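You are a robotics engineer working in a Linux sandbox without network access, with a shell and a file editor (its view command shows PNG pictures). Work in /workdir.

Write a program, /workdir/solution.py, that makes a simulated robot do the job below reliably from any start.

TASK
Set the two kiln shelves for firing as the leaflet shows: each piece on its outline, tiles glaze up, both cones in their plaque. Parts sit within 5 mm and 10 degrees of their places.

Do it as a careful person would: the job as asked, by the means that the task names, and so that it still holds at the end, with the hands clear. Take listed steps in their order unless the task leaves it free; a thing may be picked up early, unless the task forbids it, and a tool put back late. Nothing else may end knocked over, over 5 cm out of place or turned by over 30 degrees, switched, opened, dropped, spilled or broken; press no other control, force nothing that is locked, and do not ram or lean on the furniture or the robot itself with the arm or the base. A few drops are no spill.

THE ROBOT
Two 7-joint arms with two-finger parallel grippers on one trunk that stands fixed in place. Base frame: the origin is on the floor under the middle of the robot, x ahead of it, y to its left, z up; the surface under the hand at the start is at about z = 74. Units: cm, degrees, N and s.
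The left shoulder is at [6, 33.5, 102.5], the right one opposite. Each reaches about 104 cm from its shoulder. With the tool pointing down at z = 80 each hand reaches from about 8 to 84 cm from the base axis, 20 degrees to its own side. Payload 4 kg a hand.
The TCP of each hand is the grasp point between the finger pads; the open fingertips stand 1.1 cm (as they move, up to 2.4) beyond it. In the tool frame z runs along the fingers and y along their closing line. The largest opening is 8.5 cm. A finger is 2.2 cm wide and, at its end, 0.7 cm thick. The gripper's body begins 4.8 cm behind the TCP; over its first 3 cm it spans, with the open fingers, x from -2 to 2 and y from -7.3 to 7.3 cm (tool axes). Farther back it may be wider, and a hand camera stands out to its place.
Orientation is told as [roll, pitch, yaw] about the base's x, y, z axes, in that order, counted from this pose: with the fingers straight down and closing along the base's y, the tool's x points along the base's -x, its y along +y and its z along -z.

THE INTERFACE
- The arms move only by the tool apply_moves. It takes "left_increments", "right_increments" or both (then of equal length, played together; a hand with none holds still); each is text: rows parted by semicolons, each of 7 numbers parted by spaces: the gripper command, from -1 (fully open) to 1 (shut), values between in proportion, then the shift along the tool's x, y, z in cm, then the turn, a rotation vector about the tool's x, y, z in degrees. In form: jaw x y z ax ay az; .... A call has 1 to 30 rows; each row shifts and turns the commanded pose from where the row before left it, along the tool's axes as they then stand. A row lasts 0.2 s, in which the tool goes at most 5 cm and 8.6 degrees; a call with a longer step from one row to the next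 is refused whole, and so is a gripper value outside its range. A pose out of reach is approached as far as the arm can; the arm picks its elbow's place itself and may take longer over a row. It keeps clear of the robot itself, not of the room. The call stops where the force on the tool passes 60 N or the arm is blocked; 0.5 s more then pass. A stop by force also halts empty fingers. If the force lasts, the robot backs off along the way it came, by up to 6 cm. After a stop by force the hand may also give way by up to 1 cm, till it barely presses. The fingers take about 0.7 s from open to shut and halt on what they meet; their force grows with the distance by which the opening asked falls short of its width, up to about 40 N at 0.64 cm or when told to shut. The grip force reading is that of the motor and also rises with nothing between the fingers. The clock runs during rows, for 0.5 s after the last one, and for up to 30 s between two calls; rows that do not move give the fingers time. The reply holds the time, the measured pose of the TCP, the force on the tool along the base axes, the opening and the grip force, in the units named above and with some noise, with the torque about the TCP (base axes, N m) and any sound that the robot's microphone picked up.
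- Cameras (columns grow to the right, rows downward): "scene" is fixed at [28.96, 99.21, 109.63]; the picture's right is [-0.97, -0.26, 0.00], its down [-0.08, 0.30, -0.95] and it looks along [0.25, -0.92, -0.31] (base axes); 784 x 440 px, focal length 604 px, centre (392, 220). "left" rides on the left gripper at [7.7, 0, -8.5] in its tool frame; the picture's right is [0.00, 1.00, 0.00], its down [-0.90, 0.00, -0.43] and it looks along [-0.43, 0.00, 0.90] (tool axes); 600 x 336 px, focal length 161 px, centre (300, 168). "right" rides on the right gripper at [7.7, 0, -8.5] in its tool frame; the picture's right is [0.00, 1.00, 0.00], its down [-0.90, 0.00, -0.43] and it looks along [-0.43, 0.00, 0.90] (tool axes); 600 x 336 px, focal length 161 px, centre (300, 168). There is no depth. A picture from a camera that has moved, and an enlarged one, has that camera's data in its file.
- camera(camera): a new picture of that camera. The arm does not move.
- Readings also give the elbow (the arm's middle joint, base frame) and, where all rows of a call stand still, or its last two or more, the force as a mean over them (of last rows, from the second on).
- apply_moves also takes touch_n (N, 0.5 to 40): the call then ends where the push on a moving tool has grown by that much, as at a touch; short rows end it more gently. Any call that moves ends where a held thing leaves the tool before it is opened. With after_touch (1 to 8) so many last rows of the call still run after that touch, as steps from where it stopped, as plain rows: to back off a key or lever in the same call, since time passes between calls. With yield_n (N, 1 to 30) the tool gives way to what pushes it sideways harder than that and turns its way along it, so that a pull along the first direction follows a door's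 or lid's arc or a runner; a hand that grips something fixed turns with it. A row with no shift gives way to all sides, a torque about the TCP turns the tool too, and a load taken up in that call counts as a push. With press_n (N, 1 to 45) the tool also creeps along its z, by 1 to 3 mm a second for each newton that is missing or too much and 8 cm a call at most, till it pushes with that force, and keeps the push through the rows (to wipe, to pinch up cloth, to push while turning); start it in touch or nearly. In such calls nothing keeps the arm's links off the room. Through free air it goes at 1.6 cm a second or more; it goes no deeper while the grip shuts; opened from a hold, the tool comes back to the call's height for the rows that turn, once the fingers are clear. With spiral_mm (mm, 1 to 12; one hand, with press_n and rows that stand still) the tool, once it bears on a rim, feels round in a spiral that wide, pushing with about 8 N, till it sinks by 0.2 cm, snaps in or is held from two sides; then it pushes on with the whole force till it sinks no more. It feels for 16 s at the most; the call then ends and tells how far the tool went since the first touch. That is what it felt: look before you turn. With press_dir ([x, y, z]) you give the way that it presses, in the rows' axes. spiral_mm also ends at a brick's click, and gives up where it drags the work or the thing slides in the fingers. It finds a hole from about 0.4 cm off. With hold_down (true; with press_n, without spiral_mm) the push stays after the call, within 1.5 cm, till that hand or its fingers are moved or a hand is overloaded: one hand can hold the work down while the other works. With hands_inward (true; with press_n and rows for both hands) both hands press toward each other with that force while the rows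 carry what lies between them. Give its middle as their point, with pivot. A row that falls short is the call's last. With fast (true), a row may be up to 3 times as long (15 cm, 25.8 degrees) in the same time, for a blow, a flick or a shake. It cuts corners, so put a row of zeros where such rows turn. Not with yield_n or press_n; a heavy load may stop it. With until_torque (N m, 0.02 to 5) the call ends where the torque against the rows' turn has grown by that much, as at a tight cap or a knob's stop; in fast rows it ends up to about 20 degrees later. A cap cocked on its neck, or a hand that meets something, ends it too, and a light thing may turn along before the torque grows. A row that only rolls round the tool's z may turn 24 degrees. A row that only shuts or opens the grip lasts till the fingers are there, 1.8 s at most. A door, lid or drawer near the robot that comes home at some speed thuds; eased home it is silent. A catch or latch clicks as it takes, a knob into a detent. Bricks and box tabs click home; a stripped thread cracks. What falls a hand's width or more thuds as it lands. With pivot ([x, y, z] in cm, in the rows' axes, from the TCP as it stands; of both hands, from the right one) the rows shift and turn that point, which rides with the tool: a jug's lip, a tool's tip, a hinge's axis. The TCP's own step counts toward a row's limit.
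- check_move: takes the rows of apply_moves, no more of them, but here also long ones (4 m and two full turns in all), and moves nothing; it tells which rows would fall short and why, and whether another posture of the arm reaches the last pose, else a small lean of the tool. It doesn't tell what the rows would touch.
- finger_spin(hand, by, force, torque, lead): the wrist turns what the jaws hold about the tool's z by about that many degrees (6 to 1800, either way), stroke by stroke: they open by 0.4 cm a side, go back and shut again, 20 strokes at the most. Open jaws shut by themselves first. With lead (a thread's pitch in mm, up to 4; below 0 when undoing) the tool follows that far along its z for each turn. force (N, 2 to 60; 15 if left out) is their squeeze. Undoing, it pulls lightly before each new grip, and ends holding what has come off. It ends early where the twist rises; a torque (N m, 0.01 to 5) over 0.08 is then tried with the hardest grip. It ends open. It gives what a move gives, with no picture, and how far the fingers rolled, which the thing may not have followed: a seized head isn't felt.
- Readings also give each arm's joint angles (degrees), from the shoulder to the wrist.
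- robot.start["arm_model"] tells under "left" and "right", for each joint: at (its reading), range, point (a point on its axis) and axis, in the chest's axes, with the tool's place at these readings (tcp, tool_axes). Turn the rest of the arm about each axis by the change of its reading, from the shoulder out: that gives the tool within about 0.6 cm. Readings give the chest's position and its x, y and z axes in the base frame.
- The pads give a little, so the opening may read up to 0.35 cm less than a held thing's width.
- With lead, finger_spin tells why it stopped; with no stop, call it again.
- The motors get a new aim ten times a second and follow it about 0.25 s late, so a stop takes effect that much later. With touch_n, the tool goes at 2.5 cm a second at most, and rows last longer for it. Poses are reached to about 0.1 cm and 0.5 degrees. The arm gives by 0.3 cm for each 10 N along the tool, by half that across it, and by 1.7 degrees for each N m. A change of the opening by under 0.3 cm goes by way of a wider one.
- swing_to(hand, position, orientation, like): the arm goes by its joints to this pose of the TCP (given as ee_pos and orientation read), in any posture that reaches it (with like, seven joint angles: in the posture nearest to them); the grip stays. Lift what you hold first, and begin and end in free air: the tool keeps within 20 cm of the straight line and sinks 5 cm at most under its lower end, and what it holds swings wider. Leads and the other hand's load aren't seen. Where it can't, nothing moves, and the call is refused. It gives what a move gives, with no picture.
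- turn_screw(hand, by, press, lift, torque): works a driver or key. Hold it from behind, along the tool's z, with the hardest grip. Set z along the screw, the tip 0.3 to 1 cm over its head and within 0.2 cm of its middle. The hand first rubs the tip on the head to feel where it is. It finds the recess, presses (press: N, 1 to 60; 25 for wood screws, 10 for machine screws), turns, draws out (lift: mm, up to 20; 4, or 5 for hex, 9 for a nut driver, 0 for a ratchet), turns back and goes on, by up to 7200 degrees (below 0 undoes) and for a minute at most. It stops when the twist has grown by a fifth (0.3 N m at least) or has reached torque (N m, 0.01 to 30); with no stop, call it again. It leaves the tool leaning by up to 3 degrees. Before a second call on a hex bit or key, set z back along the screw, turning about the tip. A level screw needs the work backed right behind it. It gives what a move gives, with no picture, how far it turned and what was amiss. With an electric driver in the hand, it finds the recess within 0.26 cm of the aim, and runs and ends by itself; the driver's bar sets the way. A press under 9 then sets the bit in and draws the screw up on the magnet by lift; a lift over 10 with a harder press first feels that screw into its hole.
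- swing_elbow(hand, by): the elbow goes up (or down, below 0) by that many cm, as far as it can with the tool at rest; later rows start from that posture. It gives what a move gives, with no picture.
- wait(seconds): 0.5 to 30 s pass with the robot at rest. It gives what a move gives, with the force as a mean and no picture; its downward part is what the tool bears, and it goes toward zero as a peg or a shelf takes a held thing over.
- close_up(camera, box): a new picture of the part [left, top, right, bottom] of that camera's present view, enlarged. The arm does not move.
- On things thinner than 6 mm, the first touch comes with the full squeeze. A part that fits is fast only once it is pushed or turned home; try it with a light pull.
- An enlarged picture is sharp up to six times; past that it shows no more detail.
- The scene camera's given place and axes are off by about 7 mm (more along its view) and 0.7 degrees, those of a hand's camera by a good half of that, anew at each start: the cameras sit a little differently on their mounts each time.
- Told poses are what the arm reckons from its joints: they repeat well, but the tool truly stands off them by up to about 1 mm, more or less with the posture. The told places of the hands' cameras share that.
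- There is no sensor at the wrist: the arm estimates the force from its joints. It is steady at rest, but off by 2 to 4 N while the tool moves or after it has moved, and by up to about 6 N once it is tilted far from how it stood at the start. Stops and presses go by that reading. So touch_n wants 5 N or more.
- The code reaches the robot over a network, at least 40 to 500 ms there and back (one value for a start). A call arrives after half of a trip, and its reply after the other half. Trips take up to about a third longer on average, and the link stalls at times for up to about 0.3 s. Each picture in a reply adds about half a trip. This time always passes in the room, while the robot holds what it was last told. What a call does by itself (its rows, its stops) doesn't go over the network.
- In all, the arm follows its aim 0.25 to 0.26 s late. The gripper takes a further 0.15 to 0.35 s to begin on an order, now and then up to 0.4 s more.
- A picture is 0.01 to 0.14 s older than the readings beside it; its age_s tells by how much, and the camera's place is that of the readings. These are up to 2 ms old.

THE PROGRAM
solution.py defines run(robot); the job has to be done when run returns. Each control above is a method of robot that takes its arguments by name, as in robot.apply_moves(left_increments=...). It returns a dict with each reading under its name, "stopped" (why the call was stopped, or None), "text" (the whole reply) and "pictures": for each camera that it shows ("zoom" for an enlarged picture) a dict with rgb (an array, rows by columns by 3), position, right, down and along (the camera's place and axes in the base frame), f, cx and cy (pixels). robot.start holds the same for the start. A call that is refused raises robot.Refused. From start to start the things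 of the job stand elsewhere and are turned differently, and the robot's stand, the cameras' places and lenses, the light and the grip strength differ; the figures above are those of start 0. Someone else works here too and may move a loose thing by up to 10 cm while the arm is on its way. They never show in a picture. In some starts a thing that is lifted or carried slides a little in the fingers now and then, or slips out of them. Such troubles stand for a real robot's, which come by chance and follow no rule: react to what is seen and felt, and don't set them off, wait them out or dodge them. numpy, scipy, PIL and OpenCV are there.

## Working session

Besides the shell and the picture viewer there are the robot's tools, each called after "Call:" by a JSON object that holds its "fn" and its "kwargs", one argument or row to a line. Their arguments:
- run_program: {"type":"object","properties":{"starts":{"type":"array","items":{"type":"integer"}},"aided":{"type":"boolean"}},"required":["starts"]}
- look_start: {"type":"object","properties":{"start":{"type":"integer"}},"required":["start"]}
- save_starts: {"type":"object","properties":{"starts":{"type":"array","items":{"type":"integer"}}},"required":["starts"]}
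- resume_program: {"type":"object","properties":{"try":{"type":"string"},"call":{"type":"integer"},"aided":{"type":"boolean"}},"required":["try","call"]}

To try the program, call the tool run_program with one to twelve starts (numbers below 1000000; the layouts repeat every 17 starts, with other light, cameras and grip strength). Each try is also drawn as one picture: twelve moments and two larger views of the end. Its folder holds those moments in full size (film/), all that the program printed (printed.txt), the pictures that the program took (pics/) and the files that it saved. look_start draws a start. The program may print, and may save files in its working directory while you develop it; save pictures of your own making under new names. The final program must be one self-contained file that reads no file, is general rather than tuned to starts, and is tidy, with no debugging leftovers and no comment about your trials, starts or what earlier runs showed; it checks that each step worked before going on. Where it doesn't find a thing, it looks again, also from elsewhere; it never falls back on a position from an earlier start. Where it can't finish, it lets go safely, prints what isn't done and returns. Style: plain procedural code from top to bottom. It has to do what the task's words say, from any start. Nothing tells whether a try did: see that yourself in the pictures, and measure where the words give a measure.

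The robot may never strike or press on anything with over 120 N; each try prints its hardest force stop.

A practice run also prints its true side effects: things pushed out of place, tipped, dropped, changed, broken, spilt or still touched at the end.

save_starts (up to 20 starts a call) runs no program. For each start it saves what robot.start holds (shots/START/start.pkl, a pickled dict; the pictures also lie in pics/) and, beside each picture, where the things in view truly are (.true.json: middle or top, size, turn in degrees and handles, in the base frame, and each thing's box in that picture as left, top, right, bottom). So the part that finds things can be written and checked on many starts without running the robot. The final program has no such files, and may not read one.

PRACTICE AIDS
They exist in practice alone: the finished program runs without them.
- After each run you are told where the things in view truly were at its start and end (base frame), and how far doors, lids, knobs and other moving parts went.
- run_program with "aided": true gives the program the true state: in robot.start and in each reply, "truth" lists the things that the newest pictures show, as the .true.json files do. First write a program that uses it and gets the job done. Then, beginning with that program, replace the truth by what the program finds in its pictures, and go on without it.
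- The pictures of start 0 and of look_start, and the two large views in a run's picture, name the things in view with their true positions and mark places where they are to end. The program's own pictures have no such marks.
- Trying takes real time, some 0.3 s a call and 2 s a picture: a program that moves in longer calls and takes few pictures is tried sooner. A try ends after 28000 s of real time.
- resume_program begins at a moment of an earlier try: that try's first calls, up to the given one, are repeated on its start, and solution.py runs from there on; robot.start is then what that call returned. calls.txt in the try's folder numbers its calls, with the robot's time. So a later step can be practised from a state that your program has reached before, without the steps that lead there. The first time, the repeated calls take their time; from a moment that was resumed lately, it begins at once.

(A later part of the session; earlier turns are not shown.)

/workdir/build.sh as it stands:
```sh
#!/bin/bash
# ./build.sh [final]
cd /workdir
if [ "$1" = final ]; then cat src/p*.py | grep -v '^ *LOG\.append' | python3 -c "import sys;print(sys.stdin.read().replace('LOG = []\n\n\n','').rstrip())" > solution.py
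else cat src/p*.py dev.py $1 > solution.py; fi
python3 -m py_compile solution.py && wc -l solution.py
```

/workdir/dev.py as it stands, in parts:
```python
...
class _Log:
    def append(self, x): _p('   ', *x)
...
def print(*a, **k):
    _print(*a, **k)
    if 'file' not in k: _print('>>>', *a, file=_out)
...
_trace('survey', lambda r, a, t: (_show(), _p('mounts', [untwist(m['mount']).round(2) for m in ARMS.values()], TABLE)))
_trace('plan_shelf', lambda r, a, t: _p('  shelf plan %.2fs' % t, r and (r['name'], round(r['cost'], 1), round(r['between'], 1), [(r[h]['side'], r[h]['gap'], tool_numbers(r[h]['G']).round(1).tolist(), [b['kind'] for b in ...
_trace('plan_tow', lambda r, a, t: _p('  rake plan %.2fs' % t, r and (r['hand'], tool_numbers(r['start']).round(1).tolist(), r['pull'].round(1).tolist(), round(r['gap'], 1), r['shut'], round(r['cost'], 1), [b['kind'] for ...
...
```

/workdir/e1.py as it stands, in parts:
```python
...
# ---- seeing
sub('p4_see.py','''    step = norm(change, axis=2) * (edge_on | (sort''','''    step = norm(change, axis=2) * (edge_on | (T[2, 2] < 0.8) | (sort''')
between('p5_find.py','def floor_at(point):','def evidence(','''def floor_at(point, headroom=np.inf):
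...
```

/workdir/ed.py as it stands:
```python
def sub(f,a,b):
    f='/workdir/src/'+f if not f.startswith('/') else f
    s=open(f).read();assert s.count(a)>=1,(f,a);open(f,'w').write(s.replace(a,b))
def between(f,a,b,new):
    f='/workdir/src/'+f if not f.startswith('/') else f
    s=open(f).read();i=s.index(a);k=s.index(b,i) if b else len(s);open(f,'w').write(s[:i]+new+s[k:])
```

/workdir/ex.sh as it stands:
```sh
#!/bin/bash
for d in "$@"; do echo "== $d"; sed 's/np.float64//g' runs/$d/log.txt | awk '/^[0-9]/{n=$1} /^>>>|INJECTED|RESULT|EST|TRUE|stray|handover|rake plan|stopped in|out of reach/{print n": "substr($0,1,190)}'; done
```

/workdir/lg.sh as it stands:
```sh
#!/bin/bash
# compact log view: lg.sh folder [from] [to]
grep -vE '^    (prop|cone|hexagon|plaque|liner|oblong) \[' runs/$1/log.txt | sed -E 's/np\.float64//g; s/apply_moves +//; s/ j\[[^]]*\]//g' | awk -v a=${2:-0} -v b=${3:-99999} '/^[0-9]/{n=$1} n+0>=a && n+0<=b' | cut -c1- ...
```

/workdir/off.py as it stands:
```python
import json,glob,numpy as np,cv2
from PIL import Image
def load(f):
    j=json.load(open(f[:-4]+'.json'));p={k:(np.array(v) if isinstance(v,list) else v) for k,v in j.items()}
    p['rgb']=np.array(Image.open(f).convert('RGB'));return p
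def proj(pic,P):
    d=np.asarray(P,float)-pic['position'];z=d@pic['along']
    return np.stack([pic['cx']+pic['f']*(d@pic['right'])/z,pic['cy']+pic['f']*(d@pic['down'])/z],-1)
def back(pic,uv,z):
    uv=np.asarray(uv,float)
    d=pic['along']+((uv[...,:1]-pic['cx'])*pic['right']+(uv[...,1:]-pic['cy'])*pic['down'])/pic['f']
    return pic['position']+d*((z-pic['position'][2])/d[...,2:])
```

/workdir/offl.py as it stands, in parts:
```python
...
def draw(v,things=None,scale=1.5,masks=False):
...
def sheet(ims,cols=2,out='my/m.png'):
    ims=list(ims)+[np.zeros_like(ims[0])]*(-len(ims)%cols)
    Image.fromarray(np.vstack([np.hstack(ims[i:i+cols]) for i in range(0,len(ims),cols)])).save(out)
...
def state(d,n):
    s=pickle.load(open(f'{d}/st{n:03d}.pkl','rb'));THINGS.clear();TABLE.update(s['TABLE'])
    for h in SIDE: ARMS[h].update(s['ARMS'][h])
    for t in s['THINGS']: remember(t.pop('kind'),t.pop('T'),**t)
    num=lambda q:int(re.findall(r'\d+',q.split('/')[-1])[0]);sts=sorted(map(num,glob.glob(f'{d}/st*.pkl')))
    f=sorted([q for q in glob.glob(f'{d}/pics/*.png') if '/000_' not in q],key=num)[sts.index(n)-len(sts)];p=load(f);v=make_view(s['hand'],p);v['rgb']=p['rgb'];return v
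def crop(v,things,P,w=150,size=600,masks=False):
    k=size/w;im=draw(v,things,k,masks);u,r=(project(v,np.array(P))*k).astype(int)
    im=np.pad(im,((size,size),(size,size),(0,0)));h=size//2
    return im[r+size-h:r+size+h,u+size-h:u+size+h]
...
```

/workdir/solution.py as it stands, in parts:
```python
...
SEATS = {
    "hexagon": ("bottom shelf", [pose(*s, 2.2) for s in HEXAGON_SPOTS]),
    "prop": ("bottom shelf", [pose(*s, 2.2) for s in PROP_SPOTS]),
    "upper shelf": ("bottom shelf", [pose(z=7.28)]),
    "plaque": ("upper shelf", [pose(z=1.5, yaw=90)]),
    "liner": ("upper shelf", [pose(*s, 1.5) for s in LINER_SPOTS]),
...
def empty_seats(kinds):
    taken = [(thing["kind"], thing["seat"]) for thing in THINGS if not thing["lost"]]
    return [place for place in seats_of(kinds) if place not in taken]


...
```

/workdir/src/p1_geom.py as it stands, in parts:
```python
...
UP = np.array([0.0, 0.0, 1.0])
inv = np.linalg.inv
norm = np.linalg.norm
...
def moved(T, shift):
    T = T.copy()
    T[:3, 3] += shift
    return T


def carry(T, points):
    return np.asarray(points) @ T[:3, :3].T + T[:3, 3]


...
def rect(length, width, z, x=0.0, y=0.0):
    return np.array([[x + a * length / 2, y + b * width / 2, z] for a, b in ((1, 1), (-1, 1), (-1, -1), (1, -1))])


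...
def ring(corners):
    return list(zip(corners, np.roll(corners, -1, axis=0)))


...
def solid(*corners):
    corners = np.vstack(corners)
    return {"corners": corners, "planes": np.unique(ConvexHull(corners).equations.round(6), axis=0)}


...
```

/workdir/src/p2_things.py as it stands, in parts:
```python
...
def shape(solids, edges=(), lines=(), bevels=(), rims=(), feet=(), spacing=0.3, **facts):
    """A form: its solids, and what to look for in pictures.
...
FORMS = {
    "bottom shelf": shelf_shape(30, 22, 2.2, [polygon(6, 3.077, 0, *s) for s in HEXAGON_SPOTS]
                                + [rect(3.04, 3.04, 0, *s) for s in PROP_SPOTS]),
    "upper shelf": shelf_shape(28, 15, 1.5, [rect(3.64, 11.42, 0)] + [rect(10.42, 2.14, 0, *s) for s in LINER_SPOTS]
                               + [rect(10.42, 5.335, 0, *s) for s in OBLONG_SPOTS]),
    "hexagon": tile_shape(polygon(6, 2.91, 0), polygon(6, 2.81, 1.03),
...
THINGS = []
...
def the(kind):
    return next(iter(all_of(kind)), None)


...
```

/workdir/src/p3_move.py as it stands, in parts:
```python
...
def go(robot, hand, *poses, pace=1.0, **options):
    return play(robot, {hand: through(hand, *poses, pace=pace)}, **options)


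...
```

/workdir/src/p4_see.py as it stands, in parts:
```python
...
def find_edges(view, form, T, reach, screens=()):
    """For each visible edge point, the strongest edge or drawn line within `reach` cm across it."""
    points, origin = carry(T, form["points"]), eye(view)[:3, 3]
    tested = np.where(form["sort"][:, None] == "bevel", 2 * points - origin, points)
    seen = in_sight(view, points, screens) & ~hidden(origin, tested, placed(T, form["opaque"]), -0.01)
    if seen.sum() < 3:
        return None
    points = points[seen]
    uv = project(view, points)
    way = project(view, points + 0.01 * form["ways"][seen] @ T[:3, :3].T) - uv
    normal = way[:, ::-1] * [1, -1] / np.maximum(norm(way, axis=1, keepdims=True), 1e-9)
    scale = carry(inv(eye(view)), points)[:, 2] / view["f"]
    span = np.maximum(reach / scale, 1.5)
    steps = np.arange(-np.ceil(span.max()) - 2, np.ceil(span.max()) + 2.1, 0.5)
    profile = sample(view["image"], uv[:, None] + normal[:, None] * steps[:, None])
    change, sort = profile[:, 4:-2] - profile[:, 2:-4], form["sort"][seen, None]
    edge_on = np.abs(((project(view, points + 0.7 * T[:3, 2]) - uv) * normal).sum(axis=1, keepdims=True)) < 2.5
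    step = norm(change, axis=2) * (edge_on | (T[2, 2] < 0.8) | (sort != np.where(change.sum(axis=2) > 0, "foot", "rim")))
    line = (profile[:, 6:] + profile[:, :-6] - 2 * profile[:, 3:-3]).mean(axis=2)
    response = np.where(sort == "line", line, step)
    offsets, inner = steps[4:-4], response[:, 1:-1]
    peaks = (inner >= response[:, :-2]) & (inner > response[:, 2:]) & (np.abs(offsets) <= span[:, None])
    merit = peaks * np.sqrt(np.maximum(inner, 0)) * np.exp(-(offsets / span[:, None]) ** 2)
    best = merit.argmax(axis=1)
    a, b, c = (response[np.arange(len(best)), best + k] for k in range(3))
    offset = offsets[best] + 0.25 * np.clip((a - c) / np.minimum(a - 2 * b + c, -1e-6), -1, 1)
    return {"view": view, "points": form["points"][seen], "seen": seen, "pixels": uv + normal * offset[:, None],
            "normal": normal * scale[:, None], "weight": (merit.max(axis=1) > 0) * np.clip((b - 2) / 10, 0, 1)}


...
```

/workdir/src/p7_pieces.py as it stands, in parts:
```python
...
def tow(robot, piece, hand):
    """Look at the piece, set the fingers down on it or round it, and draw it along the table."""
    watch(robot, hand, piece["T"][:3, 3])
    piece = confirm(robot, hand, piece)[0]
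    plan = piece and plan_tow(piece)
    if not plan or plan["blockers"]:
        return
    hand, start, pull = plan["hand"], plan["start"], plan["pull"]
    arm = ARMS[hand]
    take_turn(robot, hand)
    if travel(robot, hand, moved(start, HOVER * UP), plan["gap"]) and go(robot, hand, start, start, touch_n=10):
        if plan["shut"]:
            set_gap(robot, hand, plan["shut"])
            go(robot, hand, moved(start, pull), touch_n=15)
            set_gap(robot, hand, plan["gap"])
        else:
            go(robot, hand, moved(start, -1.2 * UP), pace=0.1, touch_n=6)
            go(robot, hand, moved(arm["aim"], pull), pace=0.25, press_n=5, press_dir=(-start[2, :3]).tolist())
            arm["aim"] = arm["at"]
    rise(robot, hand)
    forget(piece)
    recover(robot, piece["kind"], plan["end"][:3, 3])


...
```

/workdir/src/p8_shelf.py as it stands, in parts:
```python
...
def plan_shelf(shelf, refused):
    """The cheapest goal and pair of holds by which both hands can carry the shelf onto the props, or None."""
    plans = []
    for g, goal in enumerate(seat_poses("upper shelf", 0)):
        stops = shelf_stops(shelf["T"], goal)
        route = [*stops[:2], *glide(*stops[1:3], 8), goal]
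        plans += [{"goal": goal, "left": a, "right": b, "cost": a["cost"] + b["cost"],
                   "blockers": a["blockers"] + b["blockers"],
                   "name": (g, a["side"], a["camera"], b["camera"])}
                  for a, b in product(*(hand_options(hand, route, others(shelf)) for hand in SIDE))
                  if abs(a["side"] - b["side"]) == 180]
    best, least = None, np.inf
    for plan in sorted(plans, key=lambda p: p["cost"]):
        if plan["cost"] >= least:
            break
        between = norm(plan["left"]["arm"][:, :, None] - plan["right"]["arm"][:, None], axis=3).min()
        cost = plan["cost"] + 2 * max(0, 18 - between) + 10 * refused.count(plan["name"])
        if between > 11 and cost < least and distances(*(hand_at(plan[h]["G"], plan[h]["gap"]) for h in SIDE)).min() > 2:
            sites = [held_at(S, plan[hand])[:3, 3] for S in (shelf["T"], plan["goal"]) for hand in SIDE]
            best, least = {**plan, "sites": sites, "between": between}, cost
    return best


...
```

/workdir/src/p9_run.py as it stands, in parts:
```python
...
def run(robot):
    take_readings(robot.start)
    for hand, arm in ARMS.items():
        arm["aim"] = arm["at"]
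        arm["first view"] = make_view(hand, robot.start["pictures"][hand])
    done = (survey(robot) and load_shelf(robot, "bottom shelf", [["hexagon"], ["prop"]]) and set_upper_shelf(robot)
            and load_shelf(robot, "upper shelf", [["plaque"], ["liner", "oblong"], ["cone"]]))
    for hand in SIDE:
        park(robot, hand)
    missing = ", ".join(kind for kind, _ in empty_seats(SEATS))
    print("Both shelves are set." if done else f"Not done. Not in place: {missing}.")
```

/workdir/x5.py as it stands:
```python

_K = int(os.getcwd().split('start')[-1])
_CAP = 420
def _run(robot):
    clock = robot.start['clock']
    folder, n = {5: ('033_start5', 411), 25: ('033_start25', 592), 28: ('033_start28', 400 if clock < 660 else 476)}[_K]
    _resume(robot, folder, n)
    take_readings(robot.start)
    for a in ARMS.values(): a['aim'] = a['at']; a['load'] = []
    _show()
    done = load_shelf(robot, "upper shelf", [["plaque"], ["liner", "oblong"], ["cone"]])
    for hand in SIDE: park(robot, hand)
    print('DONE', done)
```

```bash
cd /workdir; ./lg.sh 034_start5 1 32 260 | grep -v "camera\|close_up"; python3 - <<'E'
from offl import *
ims=[]
for n in (3,15,18,21):
    v=state('runs/034_start5',n); ims.append(draw(v,[t for t in THINGS if t['kind'] in('liner','stand')],1))
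sheet(ims,2)
E
```

```text
1 766.0 left n18 [44.95, 62.06, 97.86] [0.2, -0.1, 179.9] gap 8.49 F[-0.5, 0.2, 0.3]  
2 771.6 right n20 [56.98, 5.17, 86.45] [0.1, 12.1, -143.0] gap 8.51 F[1.3, -0.9, 0.1]  
    measure liner [60.93  8.3  75.06] [0.26 0.31 0.98]
  rake plan 0.15s ('right', [61.3, 8.3, 79.0, 5.3, 30.0, 0.0], [13.9, -8.0, 0.0], 0.3, None, (65.8), [])
5 776.5 right n9 [61.26, 8.33, 85.55] [0.2, 29.8, -174.5] gap 0.28 F[-1.2, -0.8, 0.6]  
6 780.1 right n3 [61.31, 8.29, 79.04] [0.2, 29.8, -174.5] gap 0.28 F[0.9, -2.5, -0.4]  
7 781.7 right n3 [61.37, 8.31, 78.47] [-0.3, 30.1, -174.8] gap 0.28 F[0.1, 0.2, 1.1] stopped in row 3 (right hand): the force on the tool changed by as much as was asked; the commanded pose now lies on the row's line, as far along as the tool got ["stopped in 
8 785.3 right n14 [75.03, 0.36, 76.54] [-0.2, 29.9, -174.8] gap 0.28 F[-5.0, -0.3, 5.4]  
9 786.7 right n3 [75.06, 0.28, 82.79] [-0.1, 30.0, -174.8] gap 0.28 F[1.4, -1.6, -0.9]  
10 792.0 right n22 [44.99, -62.03, 97.65] [0.2, 0.3, 179.9] gap 0.28 F[0.6, 0.6, 1.5]  
11 796.4 left n18 [70.35, 2.28, 92.63] [0.2, 12.0, 154.1] gap 8.49 F[0.1, 0.5, 0.5]  
13 799.6 left n9 [60.64, 17.7, 86.22] [0.1, 11.9, 163.9] gap 8.49 F[-0.3, -1.0, 0.4]  
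16 802.9 left n7 [49.06, 13.85, 86.19] [0.2, 12.0, 155.4] gap 8.49 F[-0.5, -0.6, 1.2]  
19 806.1 left n7 [53.88, 2.56, 86.19] [-0.2, 12.0, 147.3] gap 8.49 F[-0.3, -0.6, -0.9]  
    stray liner [61.51  8.09 74.86] left up 90 True 0.82 0.4
  plan 0.00s liner 1 None
  plan 0.00s liner 1 None
  rake plan 0.14s ('right', [61.4, 8.1, 78.8, 4.9, 30.0, 0.0], [13.9, -8.0, 0.0], 0.3, None, (66.5), [])
22 815.3 left n19 [45.02, 62.03, 97.84] [0.0, 0.1, 180.0] gap 8.49 F[0.0, 1.2, -1.0]  
23 821.1 right n20 [57.04, 5.13, 86.39] [0.2, 12.1, -143.1] gap 8.51 F[1.4, -1.3, 0.2]  
    measure liner [60.95  8.06 75.06] [0.21 0.33 0.97]
  rake plan 0.16s ('right', [61.3, 8.1, 79.0, 5.2, 30.0, 0.0], [13.9, -8.0, 0.0], 0.3, None, (66.1), [])
26 826.2 right n9 [61.3, 8.12, 85.47] [-0.1, 30.0, -174.6] gap 0.23 F[0.2, -0.6, 0.0]  
27 829.8 right n3 [61.35, 8.07, 78.95] [-0.1, 30.0, -174.6] gap 0.23 F[-0.5, -0.4, -0.9]  
28 831.5 right n3 [61.36, 8.07, 78.45] [-0.2, 30.2, -174.7] gap 0.23 F[-1.1, 0.5, 0.4] stopped in row 3 (right hand): the force on the tool changed by as much as was asked; the commanded pose now lies on the row's line, as far along as the tool got ["stopped i
29 835.1 right n14 [75.19, 0.14, 76.52] [-0.1, 30.0, -175.0] gap 0.23 F[-3.6, 1.8, 6.7]  
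30 836.5 right n3 [75.19, 0.05, 82.59] [0.1, 29.9, -174.9] gap 0.23 F[-1.5, -0.7, -0.4]  
31 841.8 right n22 [45.06, -62.13, 97.62] [0.2, 0.1, -179.8] gap 0.23 F[2.0, 0.0, -1.5]  
32 846.2 left n18 [70.43, 2.12, 92.44] [0.1, 12.0, 154.3] gap 8.49 F[-0.4, 0.2, -0.4]  
```

View /workdir/my/m.png

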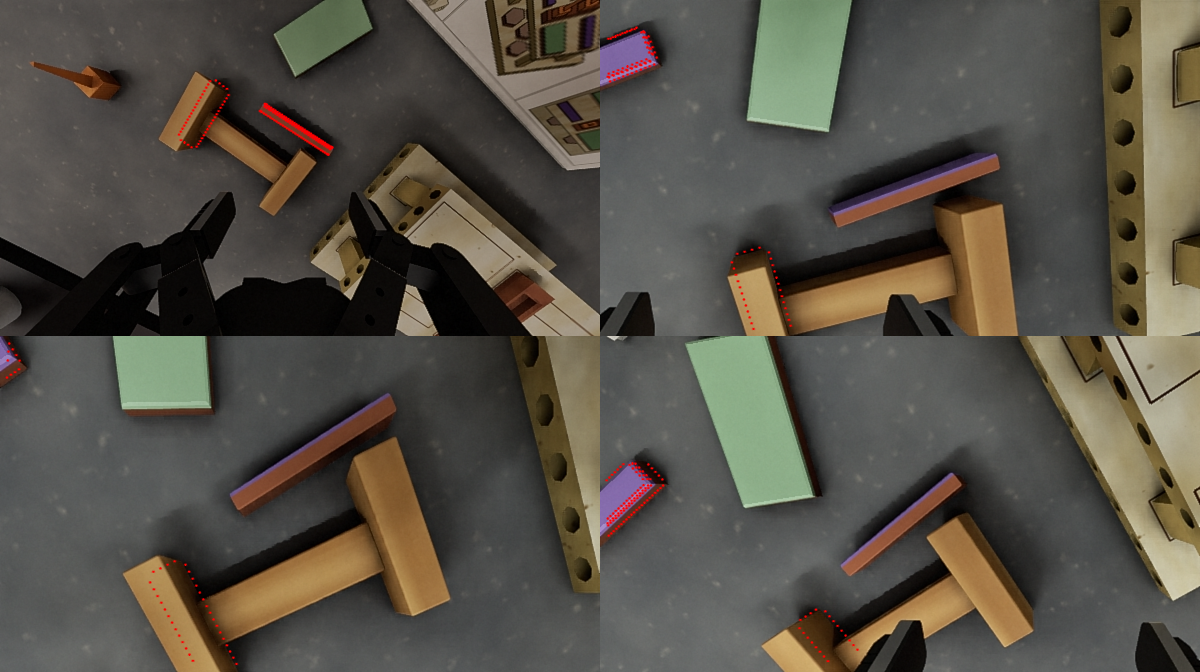

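```bash
cd /workdir; cat > t17.py <<'E'
from offl import *
ims=[]
ends=[(rect(2.7,9.3,0,s*7),rect(2.7,9.3,3.5,s*7)) for s in (1,-1)]
mid=rect(11.3,3.1,0),rect(11.3,3.1,1.8)
F=shape([solid(*e) for e in ends]+[solid(*mid)],sum([ring(e[1]) for e in ends],[])+[ring(mid[1])[0],ring(mid[1])[2]])
for d in sorted(glob.glob('runs/033_start*')):
    log=open(d+'/log.txt').read()
    ns=[int(m) for m in re.findall(r'^(\d+) camera',log,re.M)]
    best=(0,None)
    for n in ns[len(ns)//2:]:
        s=pickle.load(open(f'{d}/st{n:03d}.pkl','rb'))
        T={t['kind']:t for t in s['THINGS']}
        if 'stand' not in T or T['upper shelf']['seat'] is None: continue
        a=s['ARMS'][s['hand']];E=a['at']@a['camera'];p=carry(inv(E),T['stand']['T'][:3,3])
        if p[2]<5 or abs(p[0]/p[2])>1 or not -0.7<p[1]/p[2]<0.0: continue
        sc=1/norm(p)
        if sc>best[0]: best=(sc,n)
        if sc>1/28: break
    if not best[1]: continue
    v=state(d,best[1]);FORMS['stand']=F;st=the('stand')
    im=crop(v,[st],st['T'][:3,3]+2*UP,w=200,size=380).copy();cv2.putText(im,f'{d[9:]} {best[1]}',(5,20),0,.6,(255,255,255));ims.append(im)
sheet(ims,4)
E
python3 t17.py
```

```text
(no output)
```

View /workdir/my/m.png

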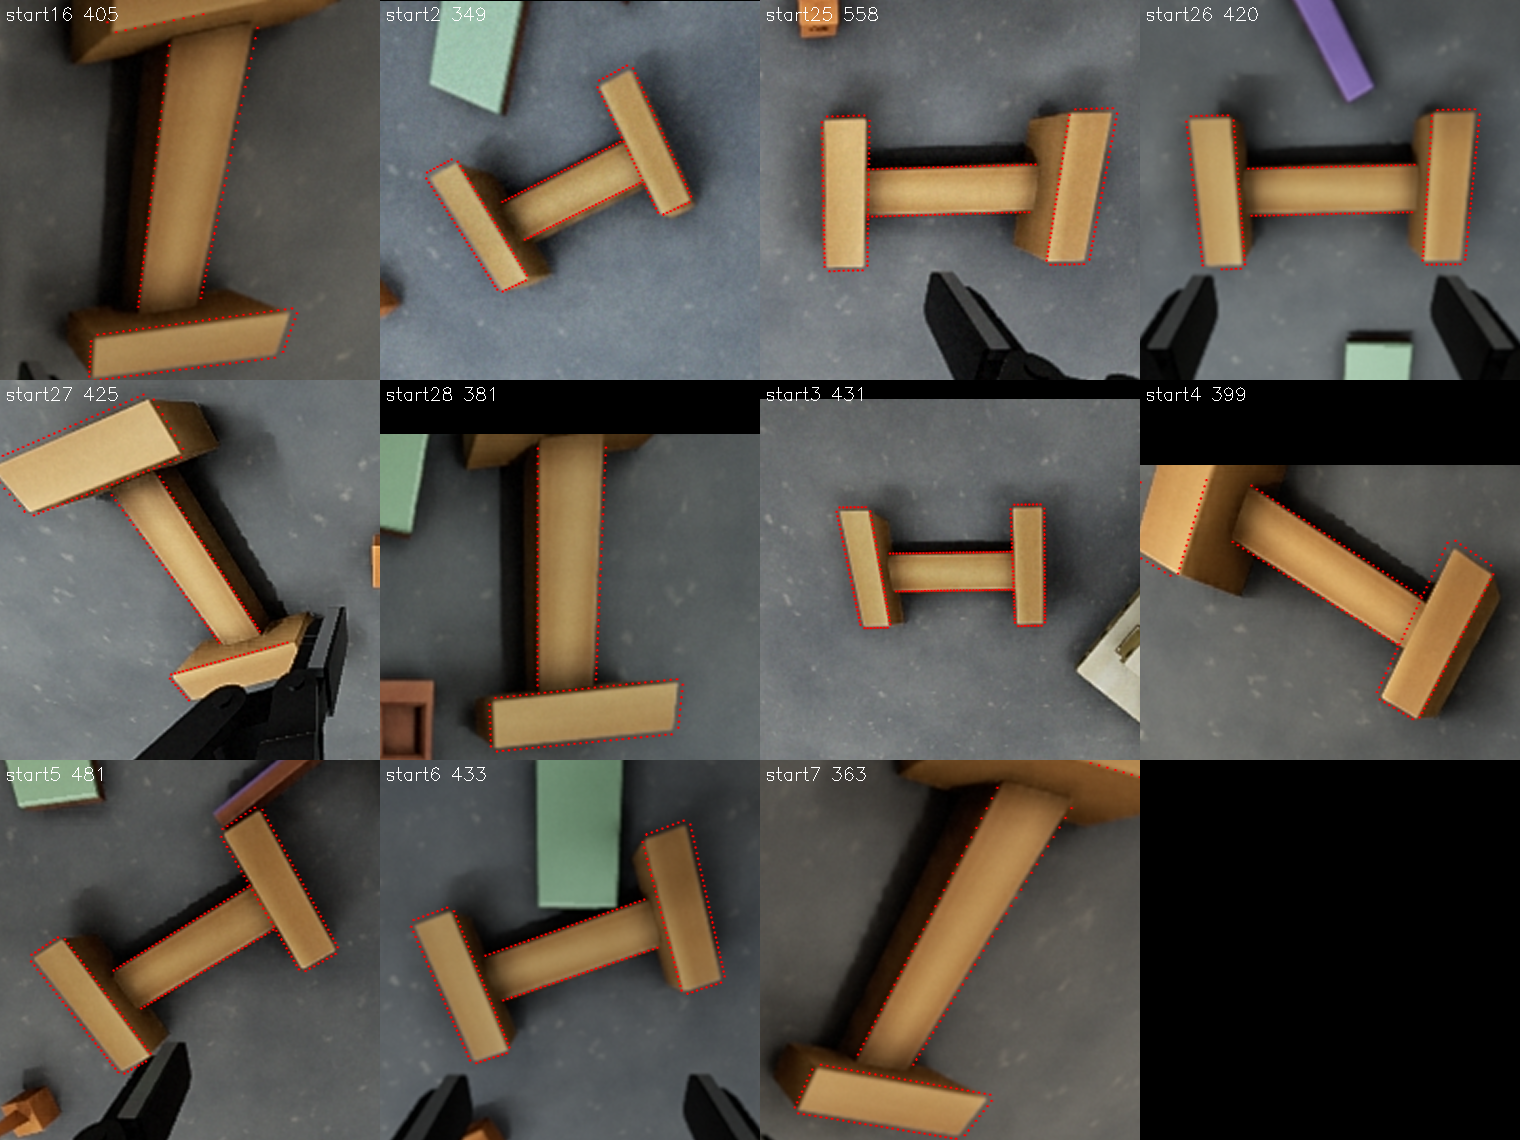

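```bash
cd /workdir; python3 - <<'E'
from ed import *
sub('p7_pieces.py','''            go(robot, hand, moved(arm["aim"], pull), pace=0.25, press_n=5, press_dir=(-start[2, :3]).tolist())
''','''            stops = [moved(arm["aim"], length * pull / norm(pull)) for length in (0, 0, 0, 0, 0.3, 0.6, 1, 1.5, norm(pull))]
            go(robot, hand, *stops, pace=0.25, press_n=5, press_dir=(-start[2, :3]).tolist())
''')
E
sed -i 's/^_CAP = .*/_CAP = 110/' x5.py; ./build.sh x5.py
```

```text
2071 solution.py
```

Call:
{"fn": "resume_program", "kwargs": {
  "try": "033_start5",
  "call": 410,
  "aided": true
}}

```text
start 5: the program crashed; ended at 1008 s after 110 calls; force stops 0; side effects: none; picture: runs/037_start5/film.png
truly, at the start (base frame, cm): bottom shelf middle [58.3, -20.0, 75.1], turned -90.0 degrees; upper shelf middle [55.5, 12.2, 78.2], turned -90.0 degrees; small hexagon middle [37.4, -26.0, 74.5], turned 104.0 degrees; small hexagon middle [50.0, -51.5, 74.5], turned -137.0 degrees; small hexagon middle [28.9, -47.4, 74.5], turned -103.0 degrees; small hexagon middle [78.0, -33.7, 74.5], turned -95.0 degrees; small hexagon middle [67.4, -61.5, 74.5], turned -172.0 degrees; small hexagon middle [41.0, -41.4, 74.5], turned -173.0 degrees; small hexagon middle [66.8, -41.4, 74.5], turned -164.0 degrees; small hexagon middle [92.5, -35.8, 74.5], turned 156.0 degrees; shelf prop middle [76.3, -12.8, 76.5], turned -108.0 degrees; shelf prop middle [54.9, -42.4, 76.5], turned -5.0 degrees; shelf prop middle [36.0, -4.8, 76.5], turned -141.0 degrees; shelf prop middle [66.7, -0.8, 76.5], turned 69.0 degrees; small oblong middle [72.0, 12.5, 74.5], turned -24.0 degrees; short liner middle [73.5, 26.1, 74.5], turned -87.0 degrees
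truly, at the end (base frame, cm): bottom shelf middle [58.3, -20.0, 75.1], turned -90.0 degrees; upper shelf middle [58.3, -20.0, 82.0], turned -90.0 degrees; small hexagon middle [51.7, -25.7, 76.7], turned -30.0 degrees; small hexagon middle [51.5, -14.2, 76.7], turned 30.0 degrees; shelf prop middle [64.0, -31.7, 78.7], turned -90.0 degrees; shelf prop middle [52.8, -31.8, 78.7], turned 90.0 degrees; small oblong middle [61.9, -11.7, 83.3], turned -90.0 degrees; short liner middle [62.5, -28.2, 83.3], turned -90.0 degrees; witness cone middle [51.3, 30.6, 77.1], turned -105.0 degrees; small oblong middle [54.7, -28.3, 83.3], turned -90.0 degrees; short liner middle [54.1, -11.6, 83.3], turned 90.0 degrees; witness cone middle [87.4, 27.9, 77.1], turned -115.0 degrees; cone plaque middle [58.3, -20.0, 83.4], turned 90.0 degrees; insulator bead middle [50.8, -85.0, 75.0], turned -93.0 degrees; insulator bead middle [57.8, -88.0, 75.0], turned -88.0 degrees; wooden rest middle [55.4, 12.2, 75.7], turned -90.0 degrees
call cap
```

```bash
cd /workdir; ./ex.sh 037_start5 | cut -c1-165 | grep -v "apply_moves"
```

```text
== 037_start5
:   rake plan 0.13s ('right', [61.3, 8.2, 78.8, 5.0, 30.0, 0.0], [13.9, -8.0, 0.0], 0.3, None, (66.2), [])
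4:   rake plan 0.13s ('right', [61.3, 8.4, 78.8, 5.3, 30.0, 0.0], [13.9, -8.0, 0.0], 0.3, None, (66.2), [])
21:     stray liner [61.25  7.54 74.44] upside down 180 True 0.69 0.81
21:   handover plan 1.34s left [-5.1, 0.0, -1.7, -0.0, -45.0, -180.0] [-1.0, 0.0, 2.8, 0.0, 32.0, 0.0] 34.6 []
21:   handover plan 1.30s left [-5.1, 0.0, -1.7, -0.0, -45.0, -180.0] [-1.0, 0.0, 2.8, 0.0, 32.0, 0.0] 34.6 []
24:   handover plan 0.74s left [-5.1, 0.0, -1.7, -0.0, -45.0, -180.0] [-1.0, 0.0, 2.8, 0.0, 32.0, 0.0] 31.3 []
54:     stray liner [34.05 18.04 74.44] upright 0 True 0.81 0.76
```

```bash
cd /workdir; cp -r src src_bak_037; python3 - <<'E'
from ed import *
sub('p4_see.py','"points": form["points"][seen], "seen": seen, "pixels"','"points": form["points"][seen], "pixels"')
sub('p8_shelf.py','{**plan, "sites": sites, "between": between}','{**plan, "sites": sites}')
sub('/workdir/dev.py',"round(r['between'], 1), ","")
sub('p9_run.py','''    missing = ", ".join(kind for kind, _ in empty_seats(SEATS))
    print("Both shelves are set." if done else f"Not done. Not in place: {missing}.")''','''    undone = ", ".join(kind for kind, _ in empty_seats(SEATS)) or "none, but the last check was not finished"
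    print("Both shelves are set." if done else f"Not done. Parts not in place: {undone}.")''')
E
./build.sh final; python3 -m pyflakes solution.py 2>&1 | head; awk 'length>120' solution.py | wc -l;  awk 'length>130 {print FILENAME": "FNR": "length}' solution.py; grep -c LOG solution.py; which black ruff pycodestyle flake8
```

```text
1972 solution.py
python3.13: No module named pyflakes
28
solution.py: 574: 135
solution.py: 1198: 133
solution.py: 1773: 136
0which: no black in (/usr/local/sbin:/usr/local/bin:/usr/sbin:/usr/bin:/sbin:/bin)
which: no ruff in (/usr/local/sbin:/usr/local/bin:/usr/sbin:/usr/bin:/sbin:/bin)
which: no pycodestyle in (/usr/local/sbin:/usr/local/bin:/usr/sbin:/usr/bin:/sbin:/bin)
which: no flake8 in (/usr/local/sbin:/usr/local/bin:/usr/sbin:/usr/bin:/sbin:/bin)
```

```bash
cd /workdir; awk 'length>120 {print FILENAME":"FNR": "$0}' src/p*.py | grep -v LOG.append; cat > lint.py <<'E'
import ast,sys,builtins
t=ast.parse(open('solution.py').read())
names=[n.id for n in ast.walk(t) if isinstance(n,ast.Name) and isinstance(n.ctx,ast.Load)]
top=set()
for n in t.body:
    if isinstance(n,ast.FunctionDef): top.add(n.name)
    if isinstance(n,ast.Assign): top|={x.id for x in ast.walk(n) if isinstance(x,ast.Name) and isinstance(x.ctx,ast.Store) and x.id.isupper()}
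    if isinstance(n,(ast.Import,ast.ImportFrom)): top|={(a.asname or a.name) for a in n.names}
print('unused globals',[k for k in top if k not in names and k!='run'])
top|={'inv','norm'}
for f in t.body:
    if isinstance(f,ast.FunctionDef):
        st={x.id for x in ast.walk(f) if isinstance(x,ast.Name) and isinstance(x.ctx,ast.Store)}|{a.arg for x in ast.walk(f) if isinstance(x,ast.arguments) for a in x.args+([x.vararg] if x.vararg else [])+([x.kwarg] if x.kwarg else [])}|{x.name for x in ast.walk(f) if isinstance(x,ast.FunctionDef) and x is not f}
        ld={x.id for x in ast.walk(f) if isinstance(x,ast.Name) and isinstance(x.ctx,ast.Load)}
        if st-ld-{'_'}: print('unused in',f.name,st-ld-{'_'})
        if st&top: print('shadow in',f.name,st&top)
        if ld-st-top-set(dir(builtins)): print('undefined in',f.name,ld-st-top-set(dir(builtins)))
E
python3 lint.py
```

```text
src/p2_things.py:20:     return {"solids": solids, "opaque": solids, "painted": [s["corners"] for s in solids], "glazed": False, "flat": False,
src/p2_things.py:135:             (0.9, (g + 0.3, tip - 1.4), (g + 1.4, tip - 1.9), (g + 3.1, tip - 4.9), (g + 3.1, tip - 5.6), (g + 0.3, tip - 5)),
src/p2_things.py:170:     THINGS.append({"kind": kind, "lost": False, "astray": False, "seat": None, "checked": False, "inspected": False, **facts})
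src/p3_move.py:170:             take_readings(robot.swing_to(hand=hand, position=rest[:3, 3].tolist(), orientation=[0, 0, 180], like=EASY_POSTURE))
src/p4_see.py:47:     return cv2.remap(image, flat, None, cv2.INTER_LINEAR, borderMode=cv2.BORDER_REPLICATE).reshape(pixels.shape[:-1] + image.shape[2:])
src/p4_see.py:84:     step = norm(change, axis=2) * (edge_on | (T[2, 2] < 0.8) | (sort != np.where(change.sum(axis=2) > 0, "foot", "rim")))
src/p5_find.py:88:     return fit_shelf(views, kind, moved(best_rectangle(views, foot + height, length, width, range(0, 180, 3))[0], -height * UP))
src/p5_find.py:98:         contrast = [np.subtract(*(sample(light, project(view, side)) for side in sides)) for view, light in zip(views, lights)]
src/p5_find.py:231:     return solids_of(t for t in others(thing) if not t["lost"] and levels(t["solids"])[1] > levels(thing["solids"])[0] + 0.5)
src/p5_stray.py:1: # ---------------------------------------------------------------- finding a piece that has fallen and may lie any way up
src/p6_plan.py:24:             found.append({"G": G, "width": width, "cost": cost, "handy": cost < 4.5 if posture == "upright" else rights})
src/p6_plan.py:53:               and not (t["kind"] == SEATS[piece["kind"]][0] and levels(t["solids"])[1] < lowest and floor > t["T"][2, 3] + 0.2)]
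src/p6_plan.py:149:     costs = np.maximum(0, 7 - gaps) * 1.5 + np.maximum(0, np.max([norm(spots - shoulder(h), axis=1) for h in SIDE], axis=0) - 68) / 3
src/p6_plan.py:175:             facings, leans = bearing(piece["T"][:, 2]) + np.array([0, 180]), [(15, 1.1), (-15, -1.1), (30, 1.1), (-30, -1.1)]
src/p6_plan.py:218:     cost, blockers = crowding(gaps_to(swept(piece["solids"] + placed(moved(end, -pull), FORMS[kind]["solids"]), pull), met), met)
src/p6_plan.py:244:         cost = plan["cost"] + arm_cost(plan["hand"], moved(plan["start"], plan["pull"])) if plan["cost"] < least else np.inf
src/p7_pieces.py:25:     goals = [(view_pose(hand, point, distance + farther, turn + aside, pitch), abs(aside) / 10 + abs(pitch - 12) / 8 + farther)
src/p7_pieces.py:49:         for kind, T in (("bottom shelf", find_shelf(views, "bottom shelf", TABLE["z"])), ("leaflet", find_leaflet(views)),
src/p7_pieces.py:74:         forget(*(t for t in THINGS if t["kind"] in PIECES and norm(middle_of(t["kind"], t["T"]) - middle_of(kind, T)) < 0.9))
src/p7_pieces.py:167:             fits = [refine([close], kind, there[0]["T"] @ pose(yaw=yaw), screens_for(there[0])) for yaw in (0, 90, 180, 270)]
src/p7_pieces.py:245:         if support["solids"] and not measure(close if fine else look(robot, hand), support, placed(arm["at"], arm["load"])):
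src/p7_pieces.py:342:             stops = [moved(arm["aim"], length * pull / norm(pull)) for length in (0, 0, 0, 0, 0.3, 0.6, 1, 1.5, norm(pull))]
src/p7_pieces.py:379:     ways = [(hand, grip["G"], grip["cost"] + arm_cost(hand, goal @ grip["G"]) + room_at(piece, goal, grip, RELEASE, True)[0])
src/p7_pieces.py:381:     spots = [(T, cost + min(arm_cost(hand, T @ G) + onward for hand, G, onward in ways)) for T, cost in free_spots(piece)]
src/p8_shelf.py:11:     fingers = [(5, 0, 1.9), (5, 0, 1.2), (2.5, 0, 1.9), (2.5, 0, 1.2), *product([4], (9, -9), [1.7]), *product([2.5], (19, -19), [1.6])]
src/p8_shelf.py:49:                 yield {**hold, "cost": cost + near, "blockers": blockers, "arm": np.array([arm_line(hand, T) for T in poses])}
src/p8_shelf.py:69:         if between > 11 and cost < least and distances(*(hand_at(plan[h]["G"], plan[h]["gap"]) for h in SIDE)).min() > 2:
src/p8_shelf.py:146:         if not (move_shelf(robot, shelf, aim) and see_shelf(robot, shelf) and np.all(apart(shelf["T"], aim) < (1.5, 8))):
unused globals []
shadow in beyond_faces {'others'}
shadow in distances {'others'}
shadow in tile_shape {'shoulder'}
undefined in through {'pace'}
undefined in go {'pace'}
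shadow in travel {'rise'}
shadow in best_plan {'pick', 'put'}
```

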